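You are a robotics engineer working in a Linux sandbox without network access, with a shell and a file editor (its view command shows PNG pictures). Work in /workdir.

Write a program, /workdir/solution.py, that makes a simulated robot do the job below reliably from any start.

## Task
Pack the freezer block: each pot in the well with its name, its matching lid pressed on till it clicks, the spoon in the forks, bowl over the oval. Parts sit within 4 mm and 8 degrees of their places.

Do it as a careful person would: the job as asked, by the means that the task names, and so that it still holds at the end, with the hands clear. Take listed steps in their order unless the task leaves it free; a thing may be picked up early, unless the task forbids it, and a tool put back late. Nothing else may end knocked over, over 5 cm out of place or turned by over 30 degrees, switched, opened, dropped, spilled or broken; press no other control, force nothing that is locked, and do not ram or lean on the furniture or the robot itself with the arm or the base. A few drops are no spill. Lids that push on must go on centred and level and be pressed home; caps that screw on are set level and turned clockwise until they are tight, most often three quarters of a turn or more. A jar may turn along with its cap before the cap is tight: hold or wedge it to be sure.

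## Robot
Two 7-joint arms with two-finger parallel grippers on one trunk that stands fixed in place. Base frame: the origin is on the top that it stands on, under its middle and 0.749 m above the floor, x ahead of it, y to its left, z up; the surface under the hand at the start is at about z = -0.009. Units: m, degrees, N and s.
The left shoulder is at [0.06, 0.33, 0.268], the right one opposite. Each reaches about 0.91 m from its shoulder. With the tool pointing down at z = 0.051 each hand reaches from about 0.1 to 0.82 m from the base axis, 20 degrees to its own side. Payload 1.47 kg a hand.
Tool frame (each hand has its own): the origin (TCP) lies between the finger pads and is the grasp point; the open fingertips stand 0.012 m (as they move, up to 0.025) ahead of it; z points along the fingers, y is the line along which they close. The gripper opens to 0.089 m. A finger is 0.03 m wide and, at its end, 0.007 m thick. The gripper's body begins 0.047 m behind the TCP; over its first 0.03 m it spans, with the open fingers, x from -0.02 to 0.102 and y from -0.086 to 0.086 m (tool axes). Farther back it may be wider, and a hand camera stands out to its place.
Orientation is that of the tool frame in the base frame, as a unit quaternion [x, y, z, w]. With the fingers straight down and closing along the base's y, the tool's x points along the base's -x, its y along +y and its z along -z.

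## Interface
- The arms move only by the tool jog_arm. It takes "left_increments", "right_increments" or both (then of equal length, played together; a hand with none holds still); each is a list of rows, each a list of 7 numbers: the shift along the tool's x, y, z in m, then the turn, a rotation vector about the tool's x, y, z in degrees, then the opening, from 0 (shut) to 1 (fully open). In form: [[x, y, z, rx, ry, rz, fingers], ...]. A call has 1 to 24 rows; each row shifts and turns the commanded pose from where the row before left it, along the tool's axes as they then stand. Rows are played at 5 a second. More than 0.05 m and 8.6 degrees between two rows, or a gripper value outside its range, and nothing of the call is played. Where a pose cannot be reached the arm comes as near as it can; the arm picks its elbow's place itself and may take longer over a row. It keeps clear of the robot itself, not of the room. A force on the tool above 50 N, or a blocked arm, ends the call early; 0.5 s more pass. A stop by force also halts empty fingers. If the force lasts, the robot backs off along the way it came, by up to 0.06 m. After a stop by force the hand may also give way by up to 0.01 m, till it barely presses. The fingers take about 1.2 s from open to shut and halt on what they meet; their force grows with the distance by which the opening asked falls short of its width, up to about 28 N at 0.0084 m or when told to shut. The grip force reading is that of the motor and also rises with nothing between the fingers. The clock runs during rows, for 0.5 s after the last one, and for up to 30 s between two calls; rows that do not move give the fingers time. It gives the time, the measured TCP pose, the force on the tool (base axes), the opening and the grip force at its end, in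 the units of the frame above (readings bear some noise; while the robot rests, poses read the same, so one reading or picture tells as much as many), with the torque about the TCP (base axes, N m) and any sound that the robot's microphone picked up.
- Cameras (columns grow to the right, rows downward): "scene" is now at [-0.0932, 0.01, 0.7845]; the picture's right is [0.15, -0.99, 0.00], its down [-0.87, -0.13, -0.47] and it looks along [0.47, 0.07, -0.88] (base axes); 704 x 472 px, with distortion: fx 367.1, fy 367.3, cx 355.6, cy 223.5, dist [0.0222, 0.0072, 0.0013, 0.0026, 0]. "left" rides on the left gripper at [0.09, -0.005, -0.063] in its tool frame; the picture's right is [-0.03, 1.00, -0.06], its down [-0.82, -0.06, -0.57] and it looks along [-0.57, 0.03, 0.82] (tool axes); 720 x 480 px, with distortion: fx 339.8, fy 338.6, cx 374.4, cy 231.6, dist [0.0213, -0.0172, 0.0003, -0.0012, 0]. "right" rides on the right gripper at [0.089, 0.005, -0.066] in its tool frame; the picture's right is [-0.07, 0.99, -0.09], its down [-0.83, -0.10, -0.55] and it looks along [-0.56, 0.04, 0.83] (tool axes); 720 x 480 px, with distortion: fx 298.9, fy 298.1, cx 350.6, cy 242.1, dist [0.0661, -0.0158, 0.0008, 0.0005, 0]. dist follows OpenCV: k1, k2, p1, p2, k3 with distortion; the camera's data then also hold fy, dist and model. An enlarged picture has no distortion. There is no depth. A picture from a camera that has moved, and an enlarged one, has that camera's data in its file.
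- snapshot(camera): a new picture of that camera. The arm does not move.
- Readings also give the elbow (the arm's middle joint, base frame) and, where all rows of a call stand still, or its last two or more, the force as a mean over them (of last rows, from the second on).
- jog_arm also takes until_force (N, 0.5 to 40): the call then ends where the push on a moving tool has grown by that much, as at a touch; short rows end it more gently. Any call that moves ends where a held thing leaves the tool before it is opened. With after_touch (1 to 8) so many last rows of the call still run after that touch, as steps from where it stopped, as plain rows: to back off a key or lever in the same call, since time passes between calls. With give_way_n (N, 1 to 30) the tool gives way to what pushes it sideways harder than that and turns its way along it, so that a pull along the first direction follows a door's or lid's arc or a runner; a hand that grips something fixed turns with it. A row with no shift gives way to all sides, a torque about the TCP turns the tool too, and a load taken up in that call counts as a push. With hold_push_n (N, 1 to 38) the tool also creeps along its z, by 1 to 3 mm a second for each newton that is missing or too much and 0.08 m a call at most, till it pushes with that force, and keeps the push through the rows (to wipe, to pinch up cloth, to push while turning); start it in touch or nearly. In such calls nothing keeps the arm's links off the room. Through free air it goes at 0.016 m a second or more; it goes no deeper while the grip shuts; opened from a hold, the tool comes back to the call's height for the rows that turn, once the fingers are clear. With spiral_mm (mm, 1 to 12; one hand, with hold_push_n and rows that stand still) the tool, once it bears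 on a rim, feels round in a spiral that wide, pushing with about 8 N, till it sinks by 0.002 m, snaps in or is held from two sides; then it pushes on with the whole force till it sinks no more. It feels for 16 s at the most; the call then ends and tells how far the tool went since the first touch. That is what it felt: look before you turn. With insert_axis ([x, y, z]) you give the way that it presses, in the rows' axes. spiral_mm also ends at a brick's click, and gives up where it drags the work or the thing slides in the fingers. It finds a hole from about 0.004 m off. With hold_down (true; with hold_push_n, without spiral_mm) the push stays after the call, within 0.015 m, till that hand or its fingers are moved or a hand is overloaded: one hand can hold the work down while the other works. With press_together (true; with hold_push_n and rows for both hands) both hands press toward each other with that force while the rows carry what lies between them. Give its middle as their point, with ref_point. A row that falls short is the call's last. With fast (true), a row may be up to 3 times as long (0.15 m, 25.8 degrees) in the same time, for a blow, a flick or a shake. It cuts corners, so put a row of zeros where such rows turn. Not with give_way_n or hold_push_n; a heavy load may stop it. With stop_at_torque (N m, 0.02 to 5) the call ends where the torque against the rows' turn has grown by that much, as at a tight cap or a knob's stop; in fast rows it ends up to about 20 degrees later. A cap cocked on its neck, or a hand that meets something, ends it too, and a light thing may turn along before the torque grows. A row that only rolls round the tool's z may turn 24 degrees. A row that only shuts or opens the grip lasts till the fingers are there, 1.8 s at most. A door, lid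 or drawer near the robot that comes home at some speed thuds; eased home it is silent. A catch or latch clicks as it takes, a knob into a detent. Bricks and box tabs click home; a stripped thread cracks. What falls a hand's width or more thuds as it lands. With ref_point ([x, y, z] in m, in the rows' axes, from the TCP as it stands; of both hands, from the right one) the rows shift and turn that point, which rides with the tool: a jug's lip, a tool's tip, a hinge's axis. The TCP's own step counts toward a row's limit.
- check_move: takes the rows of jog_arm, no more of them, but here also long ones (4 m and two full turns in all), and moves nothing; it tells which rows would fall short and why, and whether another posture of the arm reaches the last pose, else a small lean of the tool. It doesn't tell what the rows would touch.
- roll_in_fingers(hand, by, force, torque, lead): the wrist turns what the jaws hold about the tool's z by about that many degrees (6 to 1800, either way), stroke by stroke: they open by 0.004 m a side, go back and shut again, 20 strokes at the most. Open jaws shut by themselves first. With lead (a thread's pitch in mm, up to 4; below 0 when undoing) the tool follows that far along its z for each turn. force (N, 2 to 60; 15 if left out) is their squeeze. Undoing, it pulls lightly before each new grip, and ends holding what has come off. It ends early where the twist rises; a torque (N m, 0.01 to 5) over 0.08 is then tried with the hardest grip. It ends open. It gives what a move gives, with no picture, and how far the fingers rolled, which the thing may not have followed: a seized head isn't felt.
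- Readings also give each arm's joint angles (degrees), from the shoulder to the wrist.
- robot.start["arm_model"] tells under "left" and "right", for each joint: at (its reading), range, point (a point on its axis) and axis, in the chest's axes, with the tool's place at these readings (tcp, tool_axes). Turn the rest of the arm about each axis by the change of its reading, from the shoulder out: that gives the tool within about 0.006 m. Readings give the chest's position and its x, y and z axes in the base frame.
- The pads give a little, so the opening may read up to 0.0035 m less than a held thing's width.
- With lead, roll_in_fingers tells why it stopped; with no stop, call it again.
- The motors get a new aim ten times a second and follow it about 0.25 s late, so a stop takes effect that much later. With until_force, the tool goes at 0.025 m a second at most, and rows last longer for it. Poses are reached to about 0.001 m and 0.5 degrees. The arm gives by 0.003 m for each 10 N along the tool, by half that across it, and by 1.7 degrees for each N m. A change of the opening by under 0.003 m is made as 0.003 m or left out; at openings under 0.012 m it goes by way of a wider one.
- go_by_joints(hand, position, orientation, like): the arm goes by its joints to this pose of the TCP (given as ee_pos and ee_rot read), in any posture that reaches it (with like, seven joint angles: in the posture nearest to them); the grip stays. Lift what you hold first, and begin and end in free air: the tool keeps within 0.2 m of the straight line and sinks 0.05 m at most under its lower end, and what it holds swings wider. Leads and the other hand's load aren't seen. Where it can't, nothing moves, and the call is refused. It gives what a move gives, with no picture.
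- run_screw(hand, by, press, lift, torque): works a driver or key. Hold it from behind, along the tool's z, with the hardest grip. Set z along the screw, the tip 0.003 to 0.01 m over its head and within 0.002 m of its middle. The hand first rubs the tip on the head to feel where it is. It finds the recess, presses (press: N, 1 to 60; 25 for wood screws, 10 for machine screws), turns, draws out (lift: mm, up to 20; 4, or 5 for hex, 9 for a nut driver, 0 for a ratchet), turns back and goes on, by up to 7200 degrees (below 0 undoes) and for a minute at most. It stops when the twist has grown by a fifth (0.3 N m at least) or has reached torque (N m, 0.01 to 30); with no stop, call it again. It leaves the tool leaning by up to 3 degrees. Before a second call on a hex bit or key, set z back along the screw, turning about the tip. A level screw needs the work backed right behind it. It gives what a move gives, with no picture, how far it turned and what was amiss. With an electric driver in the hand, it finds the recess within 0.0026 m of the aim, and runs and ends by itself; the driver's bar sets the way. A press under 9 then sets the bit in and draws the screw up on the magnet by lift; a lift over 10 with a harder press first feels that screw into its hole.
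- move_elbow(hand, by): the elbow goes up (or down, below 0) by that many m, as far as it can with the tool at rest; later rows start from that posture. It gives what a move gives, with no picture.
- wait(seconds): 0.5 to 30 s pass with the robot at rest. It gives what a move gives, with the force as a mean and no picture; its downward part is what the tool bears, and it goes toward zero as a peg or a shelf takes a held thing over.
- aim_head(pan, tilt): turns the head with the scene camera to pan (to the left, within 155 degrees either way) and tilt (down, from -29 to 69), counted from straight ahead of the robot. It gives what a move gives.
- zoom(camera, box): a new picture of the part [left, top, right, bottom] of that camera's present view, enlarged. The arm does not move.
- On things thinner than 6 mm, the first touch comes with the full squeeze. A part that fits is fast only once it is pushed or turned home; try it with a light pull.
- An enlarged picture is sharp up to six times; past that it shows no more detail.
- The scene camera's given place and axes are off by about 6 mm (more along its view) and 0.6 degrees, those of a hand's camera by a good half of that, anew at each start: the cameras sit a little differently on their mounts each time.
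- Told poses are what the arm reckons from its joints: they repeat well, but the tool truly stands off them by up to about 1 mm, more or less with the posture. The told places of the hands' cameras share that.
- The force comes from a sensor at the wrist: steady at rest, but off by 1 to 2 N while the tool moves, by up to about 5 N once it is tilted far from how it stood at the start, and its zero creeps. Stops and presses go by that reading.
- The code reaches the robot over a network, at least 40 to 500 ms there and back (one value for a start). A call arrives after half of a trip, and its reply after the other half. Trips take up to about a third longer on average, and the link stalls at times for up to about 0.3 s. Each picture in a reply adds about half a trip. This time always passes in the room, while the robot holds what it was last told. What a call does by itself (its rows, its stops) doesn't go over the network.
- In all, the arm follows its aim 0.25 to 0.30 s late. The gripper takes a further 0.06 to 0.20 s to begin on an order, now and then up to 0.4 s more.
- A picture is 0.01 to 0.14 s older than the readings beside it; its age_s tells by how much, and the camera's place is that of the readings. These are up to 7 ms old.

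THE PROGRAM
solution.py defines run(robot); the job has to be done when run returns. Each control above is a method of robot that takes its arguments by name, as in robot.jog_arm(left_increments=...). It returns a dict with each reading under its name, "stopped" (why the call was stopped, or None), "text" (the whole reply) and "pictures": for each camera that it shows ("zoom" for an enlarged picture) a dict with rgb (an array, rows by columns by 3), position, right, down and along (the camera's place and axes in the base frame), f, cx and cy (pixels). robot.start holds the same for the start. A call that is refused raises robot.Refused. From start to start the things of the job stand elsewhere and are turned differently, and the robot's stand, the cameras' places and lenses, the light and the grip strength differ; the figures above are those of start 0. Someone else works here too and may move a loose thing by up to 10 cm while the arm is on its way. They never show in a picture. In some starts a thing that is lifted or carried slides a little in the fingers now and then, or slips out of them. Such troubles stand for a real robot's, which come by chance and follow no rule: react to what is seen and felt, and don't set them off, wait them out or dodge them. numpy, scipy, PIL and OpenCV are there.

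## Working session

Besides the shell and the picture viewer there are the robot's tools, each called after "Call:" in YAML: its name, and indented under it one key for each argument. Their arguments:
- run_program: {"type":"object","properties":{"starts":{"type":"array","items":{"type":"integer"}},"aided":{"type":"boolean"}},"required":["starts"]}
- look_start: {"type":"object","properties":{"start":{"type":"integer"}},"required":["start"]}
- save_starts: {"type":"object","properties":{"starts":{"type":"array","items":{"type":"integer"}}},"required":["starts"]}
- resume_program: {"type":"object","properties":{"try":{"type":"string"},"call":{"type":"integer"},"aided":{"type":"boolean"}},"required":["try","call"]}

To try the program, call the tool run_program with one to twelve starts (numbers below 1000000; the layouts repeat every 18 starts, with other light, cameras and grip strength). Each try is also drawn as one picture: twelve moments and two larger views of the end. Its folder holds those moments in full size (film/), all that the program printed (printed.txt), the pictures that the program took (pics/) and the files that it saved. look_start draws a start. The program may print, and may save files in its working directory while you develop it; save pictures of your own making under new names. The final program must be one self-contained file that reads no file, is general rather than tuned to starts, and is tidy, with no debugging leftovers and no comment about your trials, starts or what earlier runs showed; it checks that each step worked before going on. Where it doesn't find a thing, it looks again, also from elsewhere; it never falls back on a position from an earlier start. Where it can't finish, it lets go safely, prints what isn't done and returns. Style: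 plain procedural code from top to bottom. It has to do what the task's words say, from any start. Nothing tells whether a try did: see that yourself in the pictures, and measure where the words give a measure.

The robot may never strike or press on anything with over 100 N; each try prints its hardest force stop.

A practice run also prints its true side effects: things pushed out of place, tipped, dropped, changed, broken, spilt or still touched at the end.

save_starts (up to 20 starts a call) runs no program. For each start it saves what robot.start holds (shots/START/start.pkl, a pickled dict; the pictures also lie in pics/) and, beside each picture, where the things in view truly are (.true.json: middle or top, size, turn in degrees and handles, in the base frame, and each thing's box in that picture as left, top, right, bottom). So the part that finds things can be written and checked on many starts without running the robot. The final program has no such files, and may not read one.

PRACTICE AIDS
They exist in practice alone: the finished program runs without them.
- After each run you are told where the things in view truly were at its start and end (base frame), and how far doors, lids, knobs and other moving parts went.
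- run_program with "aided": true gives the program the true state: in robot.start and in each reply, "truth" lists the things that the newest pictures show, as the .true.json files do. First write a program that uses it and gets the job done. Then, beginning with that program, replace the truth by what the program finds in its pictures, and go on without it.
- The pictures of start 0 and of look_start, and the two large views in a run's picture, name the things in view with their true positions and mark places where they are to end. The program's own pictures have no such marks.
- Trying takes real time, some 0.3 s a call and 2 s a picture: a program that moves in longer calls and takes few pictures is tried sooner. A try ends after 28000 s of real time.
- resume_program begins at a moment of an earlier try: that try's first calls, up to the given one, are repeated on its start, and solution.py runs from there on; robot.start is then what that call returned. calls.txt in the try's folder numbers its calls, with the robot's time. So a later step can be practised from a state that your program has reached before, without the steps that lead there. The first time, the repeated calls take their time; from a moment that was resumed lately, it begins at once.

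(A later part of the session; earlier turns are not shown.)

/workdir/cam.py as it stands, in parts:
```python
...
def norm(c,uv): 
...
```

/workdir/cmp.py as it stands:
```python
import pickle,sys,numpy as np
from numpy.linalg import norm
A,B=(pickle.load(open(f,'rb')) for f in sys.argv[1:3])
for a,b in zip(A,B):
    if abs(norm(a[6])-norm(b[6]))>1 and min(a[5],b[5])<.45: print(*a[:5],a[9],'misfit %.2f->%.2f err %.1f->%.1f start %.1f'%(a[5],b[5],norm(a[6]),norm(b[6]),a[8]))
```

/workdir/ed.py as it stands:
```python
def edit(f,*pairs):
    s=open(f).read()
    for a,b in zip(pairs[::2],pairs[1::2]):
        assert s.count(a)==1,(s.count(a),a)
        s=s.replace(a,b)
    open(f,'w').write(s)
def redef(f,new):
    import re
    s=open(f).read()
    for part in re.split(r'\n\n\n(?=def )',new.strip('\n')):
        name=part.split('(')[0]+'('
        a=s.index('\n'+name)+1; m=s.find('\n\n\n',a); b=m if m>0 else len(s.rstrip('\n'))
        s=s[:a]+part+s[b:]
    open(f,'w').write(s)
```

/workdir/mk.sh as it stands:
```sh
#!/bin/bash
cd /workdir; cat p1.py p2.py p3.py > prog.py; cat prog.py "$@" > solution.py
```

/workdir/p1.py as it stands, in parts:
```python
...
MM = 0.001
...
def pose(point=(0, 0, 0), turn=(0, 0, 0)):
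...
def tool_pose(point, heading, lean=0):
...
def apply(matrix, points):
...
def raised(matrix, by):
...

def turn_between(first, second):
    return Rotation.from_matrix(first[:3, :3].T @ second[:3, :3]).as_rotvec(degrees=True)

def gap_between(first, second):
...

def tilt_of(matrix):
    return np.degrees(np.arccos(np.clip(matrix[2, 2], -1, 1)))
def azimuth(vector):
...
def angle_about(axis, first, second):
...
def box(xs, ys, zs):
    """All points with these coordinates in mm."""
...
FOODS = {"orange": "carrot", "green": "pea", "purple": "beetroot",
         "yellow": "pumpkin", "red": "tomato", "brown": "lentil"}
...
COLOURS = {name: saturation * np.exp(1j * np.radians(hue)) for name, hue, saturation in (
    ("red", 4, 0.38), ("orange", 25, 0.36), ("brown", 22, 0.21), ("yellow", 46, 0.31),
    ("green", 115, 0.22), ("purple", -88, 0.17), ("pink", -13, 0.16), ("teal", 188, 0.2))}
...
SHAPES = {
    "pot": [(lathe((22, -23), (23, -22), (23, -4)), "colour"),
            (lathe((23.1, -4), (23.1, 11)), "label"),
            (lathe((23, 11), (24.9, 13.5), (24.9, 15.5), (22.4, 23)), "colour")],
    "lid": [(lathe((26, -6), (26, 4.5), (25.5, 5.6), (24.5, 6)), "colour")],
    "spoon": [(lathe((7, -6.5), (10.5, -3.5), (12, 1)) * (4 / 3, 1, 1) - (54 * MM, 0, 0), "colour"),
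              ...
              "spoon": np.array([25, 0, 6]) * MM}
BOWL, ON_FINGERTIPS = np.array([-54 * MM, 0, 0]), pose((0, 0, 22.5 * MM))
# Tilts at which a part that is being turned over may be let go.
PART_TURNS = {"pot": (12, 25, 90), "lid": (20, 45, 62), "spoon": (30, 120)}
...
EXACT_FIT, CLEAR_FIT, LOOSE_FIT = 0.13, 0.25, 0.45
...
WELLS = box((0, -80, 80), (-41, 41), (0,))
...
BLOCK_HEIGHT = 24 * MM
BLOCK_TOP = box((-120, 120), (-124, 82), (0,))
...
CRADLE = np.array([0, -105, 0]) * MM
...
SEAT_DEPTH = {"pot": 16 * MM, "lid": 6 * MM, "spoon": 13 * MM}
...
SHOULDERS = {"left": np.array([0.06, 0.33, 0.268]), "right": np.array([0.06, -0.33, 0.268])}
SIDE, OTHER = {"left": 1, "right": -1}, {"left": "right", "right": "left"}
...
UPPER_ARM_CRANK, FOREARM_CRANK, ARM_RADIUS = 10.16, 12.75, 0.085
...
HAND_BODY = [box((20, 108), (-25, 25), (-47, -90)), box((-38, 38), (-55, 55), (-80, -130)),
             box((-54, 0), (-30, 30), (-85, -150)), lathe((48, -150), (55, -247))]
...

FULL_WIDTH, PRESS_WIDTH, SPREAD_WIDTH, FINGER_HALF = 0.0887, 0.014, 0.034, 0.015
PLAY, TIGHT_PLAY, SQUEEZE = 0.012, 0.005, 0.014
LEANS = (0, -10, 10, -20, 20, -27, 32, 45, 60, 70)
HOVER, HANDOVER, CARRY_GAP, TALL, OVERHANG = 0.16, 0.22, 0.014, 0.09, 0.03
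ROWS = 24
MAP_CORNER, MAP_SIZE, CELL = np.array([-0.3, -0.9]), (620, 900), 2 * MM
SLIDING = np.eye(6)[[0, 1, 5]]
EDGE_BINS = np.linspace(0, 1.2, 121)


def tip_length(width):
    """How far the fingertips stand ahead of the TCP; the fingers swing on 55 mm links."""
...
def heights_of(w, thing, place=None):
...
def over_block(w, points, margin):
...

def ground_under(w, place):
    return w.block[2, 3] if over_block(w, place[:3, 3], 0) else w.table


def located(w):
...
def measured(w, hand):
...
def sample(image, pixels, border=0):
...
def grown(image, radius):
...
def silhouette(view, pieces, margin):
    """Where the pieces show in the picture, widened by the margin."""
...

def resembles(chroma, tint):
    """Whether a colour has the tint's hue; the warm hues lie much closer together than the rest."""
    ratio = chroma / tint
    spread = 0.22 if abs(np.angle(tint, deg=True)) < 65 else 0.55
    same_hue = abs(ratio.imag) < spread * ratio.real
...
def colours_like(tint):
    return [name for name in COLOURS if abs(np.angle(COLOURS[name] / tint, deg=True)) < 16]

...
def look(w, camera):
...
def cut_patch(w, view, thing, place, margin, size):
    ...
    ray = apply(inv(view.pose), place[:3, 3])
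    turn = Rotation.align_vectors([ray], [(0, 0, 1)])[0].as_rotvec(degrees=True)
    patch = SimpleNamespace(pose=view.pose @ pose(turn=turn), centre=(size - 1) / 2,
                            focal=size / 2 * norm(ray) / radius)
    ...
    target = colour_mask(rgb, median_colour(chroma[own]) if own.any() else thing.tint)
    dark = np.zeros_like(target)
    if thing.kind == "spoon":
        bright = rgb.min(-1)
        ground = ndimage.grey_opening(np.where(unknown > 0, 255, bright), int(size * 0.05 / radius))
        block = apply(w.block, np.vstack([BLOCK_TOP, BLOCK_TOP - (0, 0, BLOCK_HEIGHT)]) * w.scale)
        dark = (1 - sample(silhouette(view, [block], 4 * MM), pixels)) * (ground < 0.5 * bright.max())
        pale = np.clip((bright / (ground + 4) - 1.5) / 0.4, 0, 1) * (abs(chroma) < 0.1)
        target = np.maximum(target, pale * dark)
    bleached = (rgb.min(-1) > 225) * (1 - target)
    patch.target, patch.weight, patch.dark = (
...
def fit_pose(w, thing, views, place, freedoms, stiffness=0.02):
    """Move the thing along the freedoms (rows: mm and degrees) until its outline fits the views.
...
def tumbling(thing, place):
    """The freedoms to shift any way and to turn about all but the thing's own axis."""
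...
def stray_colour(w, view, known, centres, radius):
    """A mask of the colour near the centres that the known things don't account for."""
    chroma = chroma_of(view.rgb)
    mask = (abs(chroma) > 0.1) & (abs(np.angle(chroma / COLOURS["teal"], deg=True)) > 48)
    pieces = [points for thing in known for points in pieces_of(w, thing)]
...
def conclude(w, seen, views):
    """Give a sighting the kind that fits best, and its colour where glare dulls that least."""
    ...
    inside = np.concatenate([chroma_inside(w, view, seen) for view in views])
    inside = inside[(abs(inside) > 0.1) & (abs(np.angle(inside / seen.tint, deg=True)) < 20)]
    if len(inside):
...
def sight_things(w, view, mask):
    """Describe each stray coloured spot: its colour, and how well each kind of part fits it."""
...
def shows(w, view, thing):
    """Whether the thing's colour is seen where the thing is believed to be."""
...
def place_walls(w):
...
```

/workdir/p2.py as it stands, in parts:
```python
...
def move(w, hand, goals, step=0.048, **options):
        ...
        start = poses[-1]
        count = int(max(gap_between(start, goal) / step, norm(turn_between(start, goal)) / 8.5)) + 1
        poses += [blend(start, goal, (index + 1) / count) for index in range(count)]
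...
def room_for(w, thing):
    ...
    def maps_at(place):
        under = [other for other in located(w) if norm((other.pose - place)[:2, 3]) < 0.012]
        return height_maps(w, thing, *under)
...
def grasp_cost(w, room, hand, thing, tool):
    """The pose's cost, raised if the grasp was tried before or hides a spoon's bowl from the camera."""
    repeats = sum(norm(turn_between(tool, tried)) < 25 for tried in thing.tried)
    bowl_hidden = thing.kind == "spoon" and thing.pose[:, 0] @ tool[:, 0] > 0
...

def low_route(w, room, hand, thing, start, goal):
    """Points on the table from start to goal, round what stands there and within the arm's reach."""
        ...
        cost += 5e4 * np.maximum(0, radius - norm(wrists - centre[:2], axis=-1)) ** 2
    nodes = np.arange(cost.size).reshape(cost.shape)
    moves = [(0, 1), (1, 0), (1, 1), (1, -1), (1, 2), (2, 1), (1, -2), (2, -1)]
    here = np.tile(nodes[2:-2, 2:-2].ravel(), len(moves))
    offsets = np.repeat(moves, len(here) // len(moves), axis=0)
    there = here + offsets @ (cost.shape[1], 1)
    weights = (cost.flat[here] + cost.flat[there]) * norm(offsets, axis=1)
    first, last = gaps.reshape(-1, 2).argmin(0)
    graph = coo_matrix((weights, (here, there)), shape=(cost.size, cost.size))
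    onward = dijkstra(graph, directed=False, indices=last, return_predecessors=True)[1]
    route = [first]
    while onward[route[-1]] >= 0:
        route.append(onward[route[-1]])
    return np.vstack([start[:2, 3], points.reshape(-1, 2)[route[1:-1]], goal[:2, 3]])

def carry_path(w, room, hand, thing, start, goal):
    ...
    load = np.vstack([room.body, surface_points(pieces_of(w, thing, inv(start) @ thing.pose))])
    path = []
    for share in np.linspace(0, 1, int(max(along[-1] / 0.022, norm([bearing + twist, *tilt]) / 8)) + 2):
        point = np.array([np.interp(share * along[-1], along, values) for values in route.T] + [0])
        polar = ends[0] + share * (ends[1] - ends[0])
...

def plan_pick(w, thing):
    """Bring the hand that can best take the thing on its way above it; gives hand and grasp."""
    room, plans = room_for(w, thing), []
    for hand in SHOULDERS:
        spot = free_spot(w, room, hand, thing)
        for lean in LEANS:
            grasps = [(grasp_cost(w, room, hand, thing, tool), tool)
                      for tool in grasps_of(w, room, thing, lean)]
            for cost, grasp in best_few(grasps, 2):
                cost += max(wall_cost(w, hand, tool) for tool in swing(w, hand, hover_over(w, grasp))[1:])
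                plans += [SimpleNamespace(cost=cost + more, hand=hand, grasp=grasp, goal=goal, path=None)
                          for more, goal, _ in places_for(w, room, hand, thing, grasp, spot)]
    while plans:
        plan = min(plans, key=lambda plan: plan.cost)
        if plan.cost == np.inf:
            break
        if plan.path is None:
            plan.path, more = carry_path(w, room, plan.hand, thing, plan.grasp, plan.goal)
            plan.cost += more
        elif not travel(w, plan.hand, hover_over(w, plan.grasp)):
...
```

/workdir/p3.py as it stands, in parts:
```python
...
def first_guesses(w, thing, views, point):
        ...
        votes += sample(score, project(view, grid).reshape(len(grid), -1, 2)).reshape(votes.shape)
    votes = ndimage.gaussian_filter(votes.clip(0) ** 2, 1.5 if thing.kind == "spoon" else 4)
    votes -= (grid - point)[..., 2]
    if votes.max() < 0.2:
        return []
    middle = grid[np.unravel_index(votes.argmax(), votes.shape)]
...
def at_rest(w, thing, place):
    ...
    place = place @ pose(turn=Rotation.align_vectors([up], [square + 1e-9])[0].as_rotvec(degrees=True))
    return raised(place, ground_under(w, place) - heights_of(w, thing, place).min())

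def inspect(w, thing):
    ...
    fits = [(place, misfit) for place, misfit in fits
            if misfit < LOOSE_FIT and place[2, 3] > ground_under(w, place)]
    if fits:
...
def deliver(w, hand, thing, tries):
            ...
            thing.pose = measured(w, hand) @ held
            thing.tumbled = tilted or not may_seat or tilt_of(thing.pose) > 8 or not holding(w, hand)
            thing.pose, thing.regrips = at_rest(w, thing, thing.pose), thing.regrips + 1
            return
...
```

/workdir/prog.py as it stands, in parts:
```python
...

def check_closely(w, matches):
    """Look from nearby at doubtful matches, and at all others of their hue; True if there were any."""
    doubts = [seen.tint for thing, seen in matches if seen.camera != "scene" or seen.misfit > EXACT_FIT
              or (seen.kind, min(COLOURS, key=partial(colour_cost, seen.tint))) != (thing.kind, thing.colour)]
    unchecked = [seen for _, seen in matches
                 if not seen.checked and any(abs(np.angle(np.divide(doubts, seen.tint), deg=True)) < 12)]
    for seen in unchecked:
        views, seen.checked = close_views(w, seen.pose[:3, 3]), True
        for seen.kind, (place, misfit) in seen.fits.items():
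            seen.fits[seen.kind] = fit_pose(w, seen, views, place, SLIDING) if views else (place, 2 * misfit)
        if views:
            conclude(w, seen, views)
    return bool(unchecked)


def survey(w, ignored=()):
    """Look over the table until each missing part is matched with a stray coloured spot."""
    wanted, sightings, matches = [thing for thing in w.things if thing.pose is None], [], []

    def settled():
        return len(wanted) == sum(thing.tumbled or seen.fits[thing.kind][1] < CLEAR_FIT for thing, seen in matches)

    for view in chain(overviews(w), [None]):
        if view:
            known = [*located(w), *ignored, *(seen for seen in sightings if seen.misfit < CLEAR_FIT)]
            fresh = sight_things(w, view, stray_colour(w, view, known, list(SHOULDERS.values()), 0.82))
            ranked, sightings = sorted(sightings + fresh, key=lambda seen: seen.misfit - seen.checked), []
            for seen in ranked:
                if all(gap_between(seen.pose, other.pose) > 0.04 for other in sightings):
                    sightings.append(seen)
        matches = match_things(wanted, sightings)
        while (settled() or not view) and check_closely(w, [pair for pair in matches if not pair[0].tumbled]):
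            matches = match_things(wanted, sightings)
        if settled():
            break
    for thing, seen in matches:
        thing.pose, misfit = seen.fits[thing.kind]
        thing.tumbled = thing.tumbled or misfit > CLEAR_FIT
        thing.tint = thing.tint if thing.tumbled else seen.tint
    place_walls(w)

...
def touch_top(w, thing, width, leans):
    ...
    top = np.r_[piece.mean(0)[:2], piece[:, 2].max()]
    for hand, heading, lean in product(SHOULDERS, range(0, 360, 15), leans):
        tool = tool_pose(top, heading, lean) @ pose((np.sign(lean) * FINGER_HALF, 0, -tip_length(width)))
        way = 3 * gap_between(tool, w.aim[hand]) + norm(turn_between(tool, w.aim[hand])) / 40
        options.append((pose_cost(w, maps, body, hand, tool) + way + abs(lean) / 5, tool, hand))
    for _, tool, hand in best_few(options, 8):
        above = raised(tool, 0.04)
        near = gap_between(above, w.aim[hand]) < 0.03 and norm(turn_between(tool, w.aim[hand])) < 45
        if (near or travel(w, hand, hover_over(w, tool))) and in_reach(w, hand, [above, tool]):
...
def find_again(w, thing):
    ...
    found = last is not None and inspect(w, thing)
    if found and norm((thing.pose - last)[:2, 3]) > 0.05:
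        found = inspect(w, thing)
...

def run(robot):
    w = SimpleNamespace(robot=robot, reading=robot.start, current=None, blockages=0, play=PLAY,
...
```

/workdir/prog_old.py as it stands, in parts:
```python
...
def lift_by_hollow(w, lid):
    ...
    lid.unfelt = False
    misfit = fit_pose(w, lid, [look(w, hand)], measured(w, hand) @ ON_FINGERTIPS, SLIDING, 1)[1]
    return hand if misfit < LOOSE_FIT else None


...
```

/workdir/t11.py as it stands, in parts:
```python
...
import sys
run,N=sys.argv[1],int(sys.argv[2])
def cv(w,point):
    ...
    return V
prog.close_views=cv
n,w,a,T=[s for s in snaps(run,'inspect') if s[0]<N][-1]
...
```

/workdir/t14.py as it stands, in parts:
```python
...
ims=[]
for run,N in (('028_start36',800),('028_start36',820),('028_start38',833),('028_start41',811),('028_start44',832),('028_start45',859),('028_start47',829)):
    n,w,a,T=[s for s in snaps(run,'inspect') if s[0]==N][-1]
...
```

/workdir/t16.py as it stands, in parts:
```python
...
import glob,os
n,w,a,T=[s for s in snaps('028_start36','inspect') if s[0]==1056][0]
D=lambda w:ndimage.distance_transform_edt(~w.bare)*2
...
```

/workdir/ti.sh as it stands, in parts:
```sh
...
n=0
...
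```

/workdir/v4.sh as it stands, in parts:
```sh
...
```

```bash
cd /workdir && export OMP_NUM_THREADS=1 OPENBLAS_NUM_THREADS=1 && cat > t17.py <<'EOF'
exec(open('t11.py').read().split('prog.close_views')[0].replace("run,N=sys.argv[1],int(sys.argv[2])",""))
for run,N in (('028_start36',108),('030_start15',363),('030_start40',70),('030_start40',169),('030_start40',192),('028_start45',99),('030_start43',236),('030_start43',534)):
    n,w,a,T=[s for s in snaps(run,'inspect') if s[0]==N][-1]
    t,=a; w.T=T; V=cv(w,None); tt=T[tname(t)]; last,t.pose=t.pose,None; c=np.array(tt['centre'])
    G=first_guesses(w,t,V,np.r_[last[:2,3],w.table+.02])
    print(run,N,tt['tilt'],'last',(last[:3,3]-c)*1e3,'mid',G and (G[0][:3,3]-c)*1e3,'above block',round((c[2]-w.block[2,3])*1e3), 'well',norm((apply(inv(w.block),c)-WELLS*w.scale)[:,:2],axis=1).min().round(3))
    print('   ',[(round(tilt_of(g)),round(tilt_of(p)),round(float(m),2)) for g in G for p,m in [fit_pose(w,t,V,g,tumbling(t,g))]])
EOF
python3 t17.py
```

```text
028_start36 108 87 last [-163.98   28.13   38.91] mid [] above block -1 well 0.235
    []
030_start15 363 47 last [  0.56 -38.59  49.78] mid [ -3.44 -10.59 -33.24] above block 14 well 0.004
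    [(30, 44, 0.41), (30, 42, 0.44), (30, 27, 0.31), (30, 44, 0.41), (0, 28, 0.3), (150, 155, 0.31), (150, 138, 0.44), (150, 139, 0.43), (150, 155, 0.31), (180, 155, 0.31)]
030_start40 70 56 last [13.76  6.9  22.67] mid [ 13.76  -5.1  -38.44] above block 16 well 0.008
    [(30, 37, 0.49), (30, 37, 0.49), (30, 46, 0.47), (30, 42, 0.42), (60, 47, 0.47), (150, 138, 0.51), (150, 139, 0.51), (150, 142, 0.43), (150, 143, 0.43), (120, 143, 0.43)]
030_start40 169 54 last [31.43  2.77 22.67] mid [ 11.43   2.77 -38.44] above block 16 well 0.008
    [(30, 48, 0.44), (30, 42, 0.35), (30, 41, 0.35), (30, 49, 0.43), (30, 48, 0.43), (150, 138, 0.36), (150, 150, 0.32), (150, 150, 0.32), (150, 138, 0.38), (150, 134, 0.39)]
030_start40 192 87 last [-198.66  -55.38   39.47] mid [] above block 0 well 0.279
    []
028_start45 99 87 last [-4.81 71.33 37.47] mid [ -4.81  19.33 -22.17] above block 0 well 0.089
    [(30, 60, 0.34), (30, 60, 0.34), (30, 64, 0.34), (0, 72, 0.29), (30, 67, 0.32), (150, 143, 0.42), (150, 143, 0.42), (150, 143, 0.42), (180, 142, 0.42), (150, 143, 0.42)]
030_start43 236 87 last [ 62.94 -42.42  36.41] mid [ 10.94 -10.42 -20.  ] above block 0 well 0.117
    [(0, 35, 0.33), (30, 32, 0.33), (30, 32, 0.33), (30, 31, 0.33), (30, 33, 0.33), (180, 140, 0.33), (150, 148, 0.33), (150, 149, 0.33), (150, 145, 0.33), (150, 140, 0.33)]
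030_start43 534 0 last [ 2.19 -0.22 14.2 ] mid [ -5.81   3.78 -23.  ] above block 35 well 0.039
    [(30, 29, 0.05), (30, 28, 0.05), (30, 29, 0.05), (30, 28, 0.05), (60, 28, 0.05), (150, 150, 0.04), (150, 150, 0.04), (150, 151, 0.04), (150, 150, 0.05), (120, 149, 0.04)]
```

```bash
cd /workdir && export OMP_NUM_THREADS=1 OPENBLAS_NUM_THREADS=1 && cat > e1.py <<'EOF'
from ed import *
edit('p3.py','''    votes = ndimage.gaussian_filter(votes.clip(0) ** 2, 1.5 if thing.kind == "spoon" else 4)
    votes -= (grid - point)[..., 2]
    if votes.max() < 0.2:
''','''    votes = ndimage.gaussian_filter(votes.clip(0), 1.5 if thing.kind == "spoon" else 3)
    lifted = grid[..., 2] - ground_under(w, grid) - 0.7 * heights_of(w, thing, np.eye(4)).max()
    votes = (votes - lifted) * (lifted > 0)
    if votes.max() < 0.25:
''','ground_under(w, place) - h','ground_under(w, place[:3, 3]) - h','place[2, 3] > ground_under(w, place)]','place[2, 3] > ground_under(w, place[:3, 3])]')
edit('p1.py','''def ground_under(w, place):
    return w.block[2, 3] if over_block(w, place[:3, 3], 0) else w.table
''','''def ground_under(w, points):
    return np.where(over_block(w, points, 0), w.block[2, 3], w.table)
''')
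EOF
python3 e1.py && ./mk.sh dev.py; python3 t17.py
```

```text
028_start36 108 87 last [-163.98   28.13   38.91] mid [] above block -1 well 0.235
    []
030_start15 363 47 last [  0.56 -38.59  49.78] mid [ 0.56 13.41  6.76] above block 14 well 0.004
    [(0, 47, 0.08), (90, 138, 0.58), (30, 47, 0.08), (30, 47, 0.08), (30, 47, 0.08), (180, 124, 0.24), (90, 30, 0.55), (150, 124, 0.24), (150, 124, 0.24), (150, 124, 0.23)]
030_start40 70 56 last [13.76  6.9  22.67] mid [-14.24  -9.1    5.56] above block 16 well 0.008
    [(0, 56, 0.07), (30, 56, 0.07), (30, 55, 0.07), (30, 56, 0.07), (90, 135, 0.55), (180, 121, 0.26), (150, 121, 0.26), (150, 122, 0.26), (150, 122, 0.26), (90, 39, 0.58)]
030_start40 169 54 last [31.43  2.77 22.67] mid [-16.57  -1.23   5.56] above block 16 well 0.008
    [(0, 55, 0.09), (30, 55, 0.09), (30, 55, 0.09), (30, 55, 0.09), (30, 55, 0.09), (180, 120, 0.26), (150, 120, 0.26), (150, 119, 0.21), (150, 120, 0.26), (150, 120, 0.26)]
030_start40 192 87 last [-198.66  -55.38   39.47] mid [] above block 0 well 0.279
    []
028_start45 99 87 last [-4.81 71.33 37.47] mid [-0.81 19.33 -6.17] above block 0 well 0.089
    [(0, 59, 0.34), (30, 79, 0.26), (30, 79, 0.26), (30, 79, 0.26), (30, 79, 0.26), (180, 150, 0.39), (150, 89, 0.11), (150, 89, 0.11), (150, 89, 0.11), (150, 113, 0.38)]
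030_start43 236 87 last [ 62.94 -42.42  36.41] mid [14.94 -6.42 -8.  ] above block 0 well 0.117
    [(0, 32, 0.33), (30, 78, 0.22), (30, 78, 0.22), (30, 78, 0.22), (30, 78, 0.22), (180, 140, 0.33), (150, 88, 0.07), (150, 88, 0.07), (150, 88, 0.07), (150, 140, 0.33)]
030_start43 534 0 last [ 2.19 -0.22 14.2 ] mid [ -5.81   3.78 -23.  ] above block 35 well 0.039
    [(30, 29, 0.05), (30, 28, 0.05), (30, 29, 0.05), (30, 28, 0.05), (60, 28, 0.05), (150, 150, 0.04), (150, 150, 0.04), (150, 151, 0.04), (150, 150, 0.05), (120, 149, 0.04)]
```

```bash
cd /workdir && export OMP_NUM_THREADS=1 OPENBLAS_NUM_THREADS=1 && cat > e1.py <<'EOF'
from ed import *
edit('p3.py','''            thing.tumbled = tilted or not may_seat or tilt_of(thing.pose) > 8 or not holding(w, hand)
''','''            square = thing.kind != "spoon" and not tilted and tilt_of(thing.pose) < 8
            thing.tumbled = not (square and may_seat and holding(w, hand))
''')
EOF
python3 e1.py && ./mk.sh dev.py; python3 bench.py b4.pkl; python3 cmp.py b3.pkl b4.pkl; timeout 540 ./ti.sh '^030' | cut -c1-600
```

```text
held_pose pot 130 misfit [0.04 0.09 0.2  0.31] err [ 1.34  2.55  6.74 11.21] tilt [ 0.67  2.03 13.23]
held_pose lid 107 misfit [0.02 0.04 0.06 0.09] err [1.15 1.8  2.2  2.56] tilt [ 0.57  1.47 12.73]
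held_pose spoon 66 misfit [0.28 0.7  0.74 1.79] err [ 7.18 15.46 16.1  16.39] tilt [ 1.88  4.07 59.93]
track pot 242 misfit [0.05 0.1  0.5  0.51] err [1.13 2.75 4.26 5.8 ] tilt [ 0.    7.42 10.85]
track lid 210 misfit [0.03 0.08 0.12 0.21] err [0.91 1.7  2.21 2.8 ] tilt [0.   0.   3.15]
track spoon 134 misfit [0.08 0.16 0.18 0.26] err [1.39 4.1  4.52 4.72] tilt [ 0.    0.   12.56]
looks_seated pot 113 misfit [0.06 0.09 0.9  1.54] err [0.9  1.59 2.82 8.09] tilt [0. 0. 0.]
looks_seated lid 173 misfit [0.1  0.13 0.15 0.26] err [1.22 2.43 2.87 3.17] tilt [0. 0. 0.]
looks_seated spoon 33 misfit [0.08 0.11 0.51 0.56] err [ 0.93  1.92  6.13 13.16] tilt [0. 0. 0.]
030_start15 1012 spoon; 
 030_start16 835 spoon True (array([ 3.31, -0.42,  0.7 ]), 0, False) 0 5
030_start40 192 beetroot; 
 030_start43 190 carrot pot True (array([-4.36, -1.56,  0.43]), 90, False) 87 6

 030_start43 534 pea lid True (array([-1.09,  0.32, -2.91]), 27, False) 0 5
152
```

```bash
cd /workdir; python3 -m pyflakes prog.py 2>&1 | head -3; awk 'length>100 {print FILENAME":"FNR": "$0}' p1.py p2.py p3.py; python3 - <<'EOF'
import ast,collections
t=ast.parse(open('/workdir/prog.py').read())
c=collections.Counter(n.id for n in ast.walk(t) if isinstance(n,ast.Name) and isinstance(n.ctx,ast.Load))
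for n in t.body:
    names=[n.name] if isinstance(n,ast.FunctionDef) else [x.id for x in ast.walk(n) if isinstance(x,ast.Name) and isinstance(x.ctx,ast.Store)] if isinstance(n,ast.Assign) else [a.asname or a.name for a in n.names] if isinstance(n,(ast.Import,ast.ImportFrom)) else []
    for k in names:
        if not c[k]: print('unused',k)
    if isinstance(n,ast.FunctionDef):
        L={x.id for x in ast.walk(n) if isinstance(x,ast.Name) and isinstance(x.ctx,ast.Load)}
        S={x.id for x in ast.walk(n) if isinstance(x,ast.Name) and isinstance(x.ctx,ast.Store)}|{a.arg for a in n.args.args}
        if S-L-{'_'}: print(n.name,S-L)
EOF
```

```text
python3.13: No module named pyflakes
p1.py:138: HAND_OUTLINE = np.vstack([*HAND_BODY, box((-12, 12), (-75, 75), (-50,)), box((-16, 16), (-42, 42), (20,))])
p1.py:351:         wells, on, off = np.split((middles[:, None] + offsets)[..., ::-1], (len(WELLS), -len(border)), 1)
p1.py:374:     good = free & (pale[outer] > 1.15 * pale[inner]) & (saturation[inner] > saturation[outer] + 0.02)
p1.py:418:     """Solve for the block's pose and scale and the cameras' mounts; gives the sightings that agree."""
p1.py:456:     pale = smooth & (same_hue > 0.5) & (ratio.real > 0.1) & (amount > np.median([0, *amount[plain]]) / 2)
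p1.py:460:     return np.maximum(core, same_hue * np.where(grown(core, 6), np.clip(amount / level, 0, 1), strong))
p1.py:464:     """A small square view of the thing: 1 where its colour, or a white handle on dark ground, shows."""
p1.py:491:         dark = (1 - sample(silhouette(view, [block], 4 * MM), pixels)) * (ground < 0.5 * bright.max())
p1.py:687:     """Pairs of a thing and the sighting that has its colour and outline, near its place if it had one."""
p1.py:690:         if thing.kind in seen.fits and (thing.pose is None or gap_between(thing.pose, seen.pose) < 0.115):
p1.py:706:     moves = [(thing, seen) for thing, seen in match_things(gone, sight_things(w, view, mask), out_of_view)
p2.py:34:     joints = [-SIDE[hand] * azimuth(wrist), upper - UPPER_ARM_CRANK, 0, lower - upper + UPPER_ARM_CRANK,
p2.py:36:               angle_about(hinge, forearm, along), -SIDE[hand] * angle_about(along, across, tool[:3, 0])]
p2.py:101:     """The pose drawn in or out until the wrist passes between the arm's foot and the head's pole."""
p2.py:234:     """The hand's shape, and the height maps that count for gripping, carrying and seating a thing."""
p2.py:265:         if all(norm(turn_between(option[1], other[1])) > 35 or gap_between(option[1], other[1]) > 0.06
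p2.py:296:     """The pose's cost, raised if the grasp was tried before or hides a spoon's bowl from the camera."""
p2.py:324:     for roll, yaw in product((0, -4, 4, -8, 8), [0]) if thing.kind == "spoon" else product([0], range(0, 360, 15)):
p2.py:344:     """Points on the table from start to goal, round what stands there and within the arm's reach."""
p2.py:348:     cost += 60 * grown(heights * (heights > TALL), 10) + 10 * grown(np.float32(~w.bare[::5, ::5]), 5)
p2.py:374:     """A low way for the loaded hand to just above the goal, and its strain beyond that at its ends."""
p2.py:381:     for share in np.linspace(0, 1, int(max(along[-1] / 0.022, norm([bearing + twist, *tilt]) / 8)) + 2):
p2.py:391:     needed = ndimage.grey_dilation(needed, structure=np.array([-0.03, -0.015, 0, 0, 0, -0.015, -0.03]))
p2.py:406:                 cost += max(wall_cost(w, hand, tool) for tool in swing(w, hand, hover_over(w, grasp))[1:])
p2.py:407:                 plans += [SimpleNamespace(cost=cost + more, hand=hand, grasp=grasp, goal=goal, path=None)
p3.py:44:     """Look from nearby at doubtful matches, and at all others of their hue; True if there were any."""
p3.py:45:     doubts = [seen.tint for thing, seen in matches if seen.camera != "scene" or seen.misfit > EXACT_FIT
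p3.py:46:               or (seen.kind, min(COLOURS, key=partial(colour_cost, seen.tint))) != (thing.kind, thing.colour)]
p3.py:48:                  if not seen.checked and any(abs(np.angle(np.divide(doubts, seen.tint), deg=True)) < 12)]
p3.py:52:             seen.fits[seen.kind] = fit_pose(w, seen, views, place, SLIDING) if views else (place, 2 * misfit)
p3.py:63:         return len(wanted) == sum(thing.tumbled or seen.fits[thing.kind][1] < CLEAR_FIT for thing, seen in matches)
p3.py:67:             known = [*located(w), *ignored, *(seen for seen in sightings if seen.misfit < CLEAR_FIT)]
p3.py:68:             fresh = sight_things(w, view, stray_colour(w, view, known, list(SHOULDERS.values()), 0.82))
p3.py:69:             ranked, sightings = sorted(sightings + fresh, key=lambda seen: seen.misfit - seen.checked), []
p3.py:74:         while (settled() or not view) and check_closely(w, [pair for pair in matches if not pair[0].tumbled]):
p3.py:86:     """The likeliest poses at the place near the point where the views agree on the thing's colour."""
p3.py:117:     place = place @ pose(turn=Rotation.align_vectors([up], [square + 1e-9])[0].as_rotvec(degrees=True))
p3.py:147:     """Set the fingertips lightly on top of a thing; gives the hand and how proud the thing stands."""
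p3.py:152:         tool = tool_pose(top, heading, lean) @ pose((np.sign(lean) * FINGER_HALF, 0, -tip_length(width)))
p3.py:234:     came = fit_pose(w, lid, [look(w, hand)], measured(w, hand) @ ON_FINGERTIPS, SLIDING, 1)[1] < LOOSE_FIT
p3.py:304:     if not move(w, hand, [raised(goal, SEAT_DEPTH[thing.kind] * w.scale + 4 * MM)], 0.01, until_force=8):
p3.py:322:     return thing.kind != "lid" or any(other.packed for other in w.things if other.colour == thing.colour)
p3.py:358:             if norm((corrected - goal)[:2, 3]) < 0.012 and insert(w, hand, thing, corrected, attempt):
p3.py:445:     order = sorted(w.things[:-1], key=lambda thing: (thing.kind == "lid", abs(w.wells[thing.colour][0])))
p3.py:467:                                 regrips=0, tumbled=False, unfelt=False, held=False, clicked=False, packed=False)
note_table_edges {'counts'}
unused run
```

```bash
cd /workdir && cp prog.py prog_pretidy.py && cat > e1.py <<'EOF'
from ed import *
edit('p1.py',
'''HAND_OUTLINE = np.vstack([*HAND_BODY, box((-12, 12), (-75, 75), (-50,)), box((-16, 16), (-42, 42), (20,))])''',
'''HAND_OUTLINE = np.vstack([*HAND_BODY, box((-12, 12), (-75, 75), (-50,)),
                          box((-16, 16), (-42, 42), (20,))])''',
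'''        wells, on, off = np.split((middles[:, None] + offsets)[..., ::-1], (len(WELLS), -len(border)), 1)
''','''        cells = (middles[:, None] + offsets)[..., ::-1]
        wells, on, off = np.split(cells, (len(WELLS), -len(border)), axis=1)
''',
'''    good = free & (pale[outer] > 1.15 * pale[inner]) & (saturation[inner] > saturation[outer] + 0.02)
''','''    good = free & (pale[outer] > 1.15 * pale[inner])
    good &= saturation[inner] > saturation[outer] + 0.02
''',
"""Solve for the block's pose and scale and the cameras' mounts; gives the sightings that agree.""",
"""Fit the block's pose and scale and the cameras' mounts; gives the sightings that agree.""",
'''    pale = smooth & (same_hue > 0.5) & (ratio.real > 0.1) & (amount > np.median([0, *amount[plain]]) / 2)
''','''    pale = smooth & (same_hue > 0.5) & (ratio.real > 0.1)
    pale &= amount > np.median([0, *amount[plain]]) / 2
''',
'''    return np.maximum(core, same_hue * np.where(grown(core, 6), np.clip(amount / level, 0, 1), strong))
''','''    share = np.where(grown(core, 6), np.clip(amount / level, 0, 1), strong)
    return np.maximum(core, same_hue * share)
''',
"""A small square view of the thing: 1 where its colour, or a white handle on dark ground, shows.""",
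"""A small square mask of where the thing's colour, or a white handle on dark ground, shows.""",
'''        bright = rgb.min(-1)
        ground = ndimage.grey_opening(np.where(unknown > 0, 255, bright), int(size * 0.05 / radius))
        block = apply(w.block, np.vstack([BLOCK_TOP, BLOCK_TOP - (0, 0, BLOCK_HEIGHT)]) * w.scale)
        dark = (1 - sample(silhouette(view, [block], 4 * MM), pixels)) * (ground < 0.5 * bright.max())
''','''        ground = ndimage.grey_opening(np.where(unknown > 0, 255, bright), int(size * 0.05 / radius))
        block = apply(w.block, np.vstack([BLOCK_TOP, BLOCK_TOP - (0, 0, BLOCK_HEIGHT)]) * w.scale)
        off_block = 1 - sample(silhouette(view, [block], 4 * MM), pixels)
        dark = off_block * (ground < 0.5 * bright.max())
''','''    dark = np.zeros_like(target)
''','''    bright, dark = rgb.min(-1), np.zeros_like(target)
''','(rgb.min(-1) > 225)','(bright > 225)',
'''    turn = Rotation.align_vectors([ray], [(0, 0, 1)])[0].as_rotvec(degrees=True)
    patch = SimpleNamespace(pose=view.pose @ pose(turn=turn), centre''','''    patch = SimpleNamespace(pose=view.pose @ turning((0, 0, 1), ray), centre''',
'''def turn_between(''','''def turning(vector, onto):
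    return pose(turn=Rotation.align_vectors([onto], [vector])[0].as_rotvec(degrees=True))


def turn_between(''',
'''def tilt_of(''','''def level_gap(first, second):
    return norm(first[:2, 3] - second[:2, 3])


def angle_between(first, second):
    return norm(turn_between(first, second))


def tilt_of(''',
'''def resembles(''','''def hue_gap(first, second):
    return abs(np.angle(np.divide(first, second), deg=True))


def resembles(''',
'abs(np.angle(tint, deg=True)) < 65','hue_gap(tint, COLOURS["red"]) < 62',
'abs(np.angle(COLOURS[name] / tint, deg=True))','hue_gap(COLOURS[name], tint)',
'abs(np.angle(chroma / COLOURS["teal"], deg=True))','hue_gap(chroma, COLOURS["teal"])',
'abs(np.angle(inside / seen.tint, deg=True))','hue_gap(inside, seen.tint)',
"""Pairs of a thing and the sighting that has its colour and outline, near its place if it had one.""",
"""Pair each thing with a sighting of its colour and outline, near its place if it had one.""",
'''        if thing.kind in seen.fits and (thing.pose is None or gap_between(thing.pose, seen.pose) < 0.115):
''','''        near = thing.pose is None or gap_between(thing.pose, seen.pose) < 0.115
        if near and thing.kind in seen.fits:
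''',
'''    moves = [(thing, seen) for thing, seen in match_things(gone, sight_things(w, view, mask), out_of_view)
''','''    matches = match_things(gone, sight_things(w, view, mask), out_of_view)
    moves = [(thing, seen) for thing, seen in matches
''',
'''FULL_WIDTH, PRESS_WIDTH, SPREAD_WIDTH, FINGER_HALF = 0.0887, 0.014, 0.034, 0.015
PLAY, TIGHT_PLAY, SQUEEZE = 0.012, 0.005, 0.014
LEANS = (0, -10, 10, -20, 20, -27, 32, 45, 60, 70)
HOVER, HANDOVER, CARRY_GAP, TALL, OVERHANG = 0.16, 0.22, 0.014, 0.09, 0.03
ROWS = 24
MAP_CORNER, MAP_SIZE, CELL = np.array([-0.3, -0.9]), (620, 900), 2 * MM
SLIDING = np.eye(6)[[0, 1, 5]]
EDGE_BINS = np.linspace(0, 1.2, 121)
''','''# Openings of the fingers: fully open, to press on a lid, and to hold a lid by its hollow.
FULL_WIDTH, PRESS_WIDTH, SPREAD_WIDTH = 0.0887, 0.014, 0.034
# How much wider than a part the fingers are to pass over it, and how much narrower to grip it.
PLAY, TIGHT_PLAY, SQUEEZE = 0.012, 0.005, 0.014
FINGER_HALF, ON_FINGERTIPS = 0.015, pose((0, 0, 22.5 * MM))
LEANS = (0, -10, 10, -20, 20, -27, 32, 45, 60, 70)
# Heights of an empty hand, of a handover, and of what is too tall to carry a part over.
HOVER, HANDOVER, TALL = 0.16, 0.22, 0.09
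# The gap under a carried part, and how far the hand may stand out past the table's edge.
CARRY_GAP, OVERHANG = 0.014, 0.03
ROWS = 24

MAP_CORNER, MAP_SIZE, CELL = np.array([-0.3, -0.9]), (620, 900), 2 * MM
EDGE_BINS = np.linspace(0, 1.2, 121)
''',
'''BOWL, ON_FINGERTIPS = np.array([-54 * MM, 0, 0]), pose((0, 0, 22.5 * MM))
''','''BOWL = np.array([-54 * MM, 0, 0])
# The freedoms of a part that lies on a level top: x, y and the turn about z.
SLIDING = np.eye(6)[[0, 1, 5]]
''')
edit('p2.py',
'''    joints = [-SIDE[hand] * azimuth(wrist), upper - UPPER_ARM_CRANK, 0, lower - upper + UPPER_ARM_CRANK,
              -SIDE[hand] * angle_about(-forearm, hinge, np.cross(up, outward)),
              angle_about(hinge, forearm, along), -SIDE[hand] * angle_about(along, across, tool[:3, 0])]
''','''    joints = [-SIDE[hand] * azimuth(wrist),
              upper - UPPER_ARM_CRANK,
              0,
              lower - upper + UPPER_ARM_CRANK,
              -SIDE[hand] * angle_about(-forearm, hinge, np.cross(up, outward)),
              angle_about(hinge, forearm, along),
              -SIDE[hand] * angle_about(along, across, tool[:3, 0])]
''',
"The pose drawn in or out until the wrist passes between the arm's foot and the head's pole.","The pose drawn in or out until the wrist clears both the arm's foot and the head's pole.",
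"The hand's shape, and the height maps that count for gripping, carrying and seating a thing.","The hand's shape, and the height maps for gripping, carrying and seating a thing.",
'norm(turn_between(option[1], other[1]))','angle_between(option[1], other[1])',
'norm(turn_between(start, goal))','angle_between(start, goal)',
'norm(turn_between(tool, tried))','angle_between(tool, tried)',
'norm((other.pose - place)[:2, 3])','level_gap(other.pose, place)',
"The pose's cost, raised if the grasp was tried before or hides a spoon's bowl from the camera.","The pose's cost, raised for a repeated grasp and for one that hides the spoon's bowl.",
'''    for roll, yaw in product((0, -4, 4, -8, 8), [0]) if thing.kind == "spoon" else product([0], range(0, 360, 15)):
''','''    rolls, yaws = ((0, -4, 4, -8, 8), [0]) if thing.kind == "spoon" else ([0], range(0, 360, 15))
    for roll, yaw in product(rolls, yaws):
''',
"Points on the table from start to goal, round what stands there and within the arm's reach.","Points on the table from start to goal, round what stands there and within reach.",
'''    cost += 60 * grown(heights * (heights > TALL), 10) + 10 * grown(np.float32(~w.bare[::5, ::5]), 5)
''','''    cost += 60 * grown(heights * (heights > TALL), 10)
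    cost += 10 * grown(np.float32(~w.bare[::5, ::5]), 5)
''',
'''    nodes = np.arange(cost.size).reshape(cost.shape)
    moves = [(0, 1), (1, 0), (1, 1), (1, -1), (1, 2), (2, 1), (1, -2), (2, -1)]
    here = np.tile(nodes[2:-2, 2:-2].ravel(), len(moves))
    offsets = np.repeat(moves, len(here) // len(moves), axis=0)
    there = here + offsets @ (cost.shape[1], 1)
    weights = (cost.flat[here] + cost.flat[there]) * norm(offsets, axis=1)
    first, last = gaps.reshape(-1, 2).argmin(0)
    graph = coo_matrix((weights, (here, there)), shape=(cost.size, cost.size))
    onward = dijkstra(graph, directed=False, indices=last, return_predecessors=True)[1]
    route = [first]
    while onward[route[-1]] >= 0:
        route.append(onward[route[-1]])
''','''    route = cheapest_route(cost, *gaps.reshape(-1, 2).argmin(0))
''',
'''def low_route(''','''def cheapest_route(cost, first, last):
    """The cells, by their flat index, of the cheapest way across a map of costs."""
    nodes = np.arange(cost.size).reshape(cost.shape)
    moves = [(0, 1), (1, 0), (1, 1), (1, -1), (1, 2), (2, 1), (1, -2), (2, -1)]
    here = np.tile(nodes[2:-2, 2:-2].ravel(), len(moves))
    offsets = np.repeat(moves, len(here) // len(moves), axis=0)
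    there = here + offsets @ (cost.shape[1], 1)
    weights = (cost.flat[here] + cost.flat[there]) * norm(offsets, axis=1)
    graph = coo_matrix((weights, (here, there)), shape=(cost.size, cost.size))
    onward = dijkstra(graph, directed=False, indices=last, return_predecessors=True)[1]
    route = [first]
    while onward[route[-1]] >= 0:
        route.append(onward[route[-1]])
    return route


def low_route(''',
"A low way for the loaded hand to just above the goal, and its strain beyond that at its ends.","A low way for the loaded hand to just above the goal, and the strain that it adds.",
'''    path = []
    for share in np.linspace(0, 1, int(max(along[-1] / 0.022, norm([bearing + twist, *tilt]) / 8)) + 2):
''','''    path, count = [], int(max(along[-1] / 0.022, norm([bearing + twist, *tilt]) / 8)) + 2
    for share in np.linspace(0, 1, count):
''',
'''    needed = ndimage.grey_dilation(needed, structure=np.array([-0.03, -0.015, 0, 0, 0, -0.015, -0.03]))
''','''    needed = ndimage.grey_dilation(needed, structure=-0.015 * np.array([2, 1, 0, 0, 0, 1, 2]))
''')
redef('p2.py','''def plan_pick(w, thing):
    """Bring the hand that can best take the thing on its way above it; gives hand and grasp."""
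    room = room_for(w, thing)
    plans = [plan for hand in SHOULDERS for plan in plans_for(w, room, hand, thing)]
    while plans:
        plan = min(plans, key=lambda plan: plan.cost)
        if plan.cost == np.inf:
            break
        if plan.path is None:
            plan.path, more = carry_path(w, room, plan.hand, thing, plan.grasp, plan.goal)
            plan.cost += more
        elif not travel(w, plan.hand, hover_over(w, plan.grasp)):
            plans = [other for other in plans if other.grasp is not plan.grasp]
        elif in_reach(w, plan.hand, [plan.grasp, *plan.path, plan.goal]):
            return plan.hand, plan.grasp
        else:
            plan.cost = np.inf
    return None
''')
edit('p2.py','''def plan_pick(''','''def plans_for(w, room, hand, thing):
    """Pairs of a grasp and a place to let go, each with its cost."""
    spot = free_spot(w, room, hand, thing)
    for lean in LEANS:
        grasps = [(grasp_cost(w, room, hand, thing, tool), tool)
                  for tool in grasps_of(w, room, thing, lean)]
        for cost, grasp in best_few(grasps, 2):
            approach = swing(w, hand, hover_over(w, grasp))[1:]
            cost += max(wall_cost(w, hand, tool) for tool in approach)
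            for more, goal, _ in places_for(w, room, hand, thing, grasp, spot):
                yield SimpleNamespace(hand=hand, grasp=grasp, goal=goal, path=None,
                                      cost=cost + more)


def plan_pick(''')
redef('p3.py','''def check_closely(w, matches):
    """Look from nearby at doubtful matches and all others of their hue; True if there were any."""
    matches = [(thing, seen) for thing, seen in matches if not thing.tumbled]
    doubts = [seen.tint for thing, seen in matches if is_doubtful(thing, seen)]
    unchecked = [seen for _, seen in matches
                 if not seen.checked and any(hue_gap(doubts, seen.tint) < 12)]
    for seen in unchecked:
        views, seen.checked = close_views(w, seen.pose[:3, 3]), True
        if views:
            for seen.kind, (place, _) in seen.fits.items():
                seen.fits[seen.kind] = fit_pose(w, seen, views, place, SLIDING)
            conclude(w, seen, views)
        else:
            seen.fits = {kind: (place, 2 * misfit) for kind, (place, misfit) in seen.fits.items()}
    return bool(unchecked)


def survey(w, ignored=()):
    """Look over the table until each missing part is matched with a stray coloured spot."""
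    wanted, sightings, matches = [thing for thing in w.things if thing.pose is None], [], []
    for view in chain(overviews(w), [None]):
        if view:
            sightings = add_sightings(w, view, sightings, ignored)
        matches = match_things(wanted, sightings)
        while (all_clear(wanted, matches) or not view) and check_closely(w, matches):
            matches = match_things(wanted, sightings)
        if all_clear(wanted, matches):
            break
    for thing, seen in matches:
        thing.pose, misfit = seen.fits[thing.kind]
        thing.tumbled = thing.tumbled or misfit > CLEAR_FIT
        thing.tint = thing.tint if thing.tumbled else seen.tint
    place_walls(w)


def seat_ready(w, thing):
    """Whether the thing can go into its seat: a lid has to wait for its pot."""
    return thing.kind != "lid" or any(pot.packed for pot in w.things if pot.colour == thing.colour)


def pack_all(w):
    """Pots, then lids, each from the middle wells outward, then the spoon, then a last look."""
    survey(w)
    kinds = list(SHAPES)
    w.things.sort(key=lambda thing: (kinds.index(thing.kind),
                                     abs(w.wells.get(thing.colour, CRADLE)[0])))
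    for _ in range(3):
        for thing in w.things:
            if not thing.packed and seat_ready(w, thing):
                thing.packed = pack(w, thing)
        check_seats(w, [thing for thing in w.things if thing.packed and thing.kind != "pot"], [])
        if all(thing.packed for thing in w.things):
            break


def run(robot):
    w = new_world(robot)
    try:
        look_round(w)
        if any(calibrate(w) for _ in range(3)):
            pack_all(w)
        else:
            print("The freezer block was not found.")
    except robot.Refused as refusal:
        print("A call was refused:", refusal)
    for hand in SHOULDERS:
        if holding(w, hand):
            lower(w, hand)
        let_go(w, hand)
    park_both(w)
    left = [name_of(thing) for thing in w.things if not thing.packed]
    print("Not done: " + ", ".join(left) if left else "The freezer block is packed.")
''')
edit('p3.py','''def check_closely(''','''def is_doubtful(thing, seen):
    likeliest = seen.kind, min(COLOURS, key=partial(colour_cost, seen.tint))
    well_seen = seen.camera == "scene" and seen.misfit < EXACT_FIT
    return not well_seen or likeliest != (thing.kind, thing.colour)


def check_closely(''','''def survey(''','''def add_sightings(w, view, sightings, ignored):
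    """Add what this view shows to the sightings, keeping the best one at each place."""
    known = [*located(w), *ignored, *(seen for seen in sightings if seen.misfit < CLEAR_FIT)]
    fresh = sight_things(w, view, stray_colour(w, view, known, list(SHOULDERS.values()), 0.82))
    kept = []
    for seen in sorted(sightings + fresh, key=lambda seen: seen.misfit - seen.checked):
        if all(gap_between(seen.pose, other.pose) > 0.04 for other in kept):
            kept.append(seen)
    return kept


def all_clear(wanted, matches):
    clear = [thing.tumbled or seen.fits[thing.kind][1] < CLEAR_FIT for thing, seen in matches]
    return sum(clear) == len(wanted)


def survey(''','''def run(robot):''','''def new_thing(kind, colour):
    return SimpleNamespace(
        kind=kind, colour=colour, tint=COLOURS[colour], pose=None,
        tried=[], regrips=0,  # the grasps used on it, and how often it was set down on the way
        tumbled=False,        # it may lie any way, and has to be inspected
        unfelt=False,         # a lid that may lie upside down
        held=False, clicked=False, packed=False)


def new_world(robot):
    w = SimpleNamespace(
        robot=robot, reading=robot.start, blockages=0,
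        opening=dict.fromkeys(SHOULDERS, 1.0), play=PLAY,
        mount={camera: np.eye(4) for camera in ("scene", "left", "right")},
        block=None, scale=1.0, table=0.0, bare=np.ones(MAP_SIZE, bool),
        edge_counts=np.zeros((360, len(EDGE_BINS) - 1)), current=None,
        things=[new_thing(*part) for part in [*product(("pot", "lid"), FOODS), ("spoon", "pink")]])
    w.aim = {hand: measured(w, hand) for hand in SHOULDERS}
    return w


def run(robot):''',
"The likeliest poses at the place near the point where the views agree on the thing's colour.","Likely poses at the place near the point where the views agree on the thing's colour.",
'pose(turn=Rotation.align_vectors([up], [square + 1e-9])[0].as_rotvec(degrees=True))','turning(square + 1e-9, up)',
"Set the fingertips lightly on top of a thing; gives the hand and how proud the thing stands.","Set the fingertips lightly on top of a thing; gives the hand and how proud it stands.",
'''    for hand, heading, lean in product(SHOULDERS, range(0, 360, 15), leans):
        tool = tool_pose(top, heading, lean) @ pose((np.sign(lean) * FINGER_HALF, 0, -tip_length(width)))
        way = 3 * gap_between(tool, w.aim[hand]) + norm(turn_between(tool, w.aim[hand])) / 40
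''','''    for hand, heading, lean in product(SHOULDERS, range(0, 360, 15), leans):
        from_tip = pose((np.sign(lean) * FINGER_HALF, 0, -tip_length(width)))
        tool = tool_pose(top, heading, lean) @ from_tip
        way = 3 * gap_between(tool, w.aim[hand]) + angle_between(tool, w.aim[hand]) / 40
''','norm(turn_between(tool, w.aim[hand])) < 45','angle_between(tool, w.aim[hand]) < 45',
'norm((thing.pose - last)[:2, 3])','level_gap(thing.pose, last)',
'''    came = fit_pose(w, lid, [look(w, hand)], measured(w, hand) @ ON_FINGERTIPS, SLIDING, 1)[1] < LOOSE_FIT
    lid.unfelt = proud < -5 * MM and not came
    return hand if came else None''','''    misfit = fit_pose(w, lid, [look(w, hand)], measured(w, hand) @ ON_FINGERTIPS, SLIDING, 1)[1]
    lid.unfelt = proud < -5 * MM and misfit > LOOSE_FIT
    return hand if misfit < LOOSE_FIT else None''',
'''    if not move(w, hand, [raised(goal, SEAT_DEPTH[thing.kind] * w.scale + 4 * MM)], 0.01, until_force=8):
''','''    above = raised(goal, SEAT_DEPTH[thing.kind] * w.scale + 4 * MM)
    if not move(w, hand, [above], 0.01, until_force=8):
''','norm((corrected - goal)[:2, 3])','level_gap(corrected, goal)')
EOF
python3 e1.py && ./mk.sh dev.py; awk 'length>100 {print FILENAME":"FNR": "$0}' p1.py p2.py p3.py; wc -l prog.py; python3 -c "import prog"
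```

```text
1736 prog.py
```

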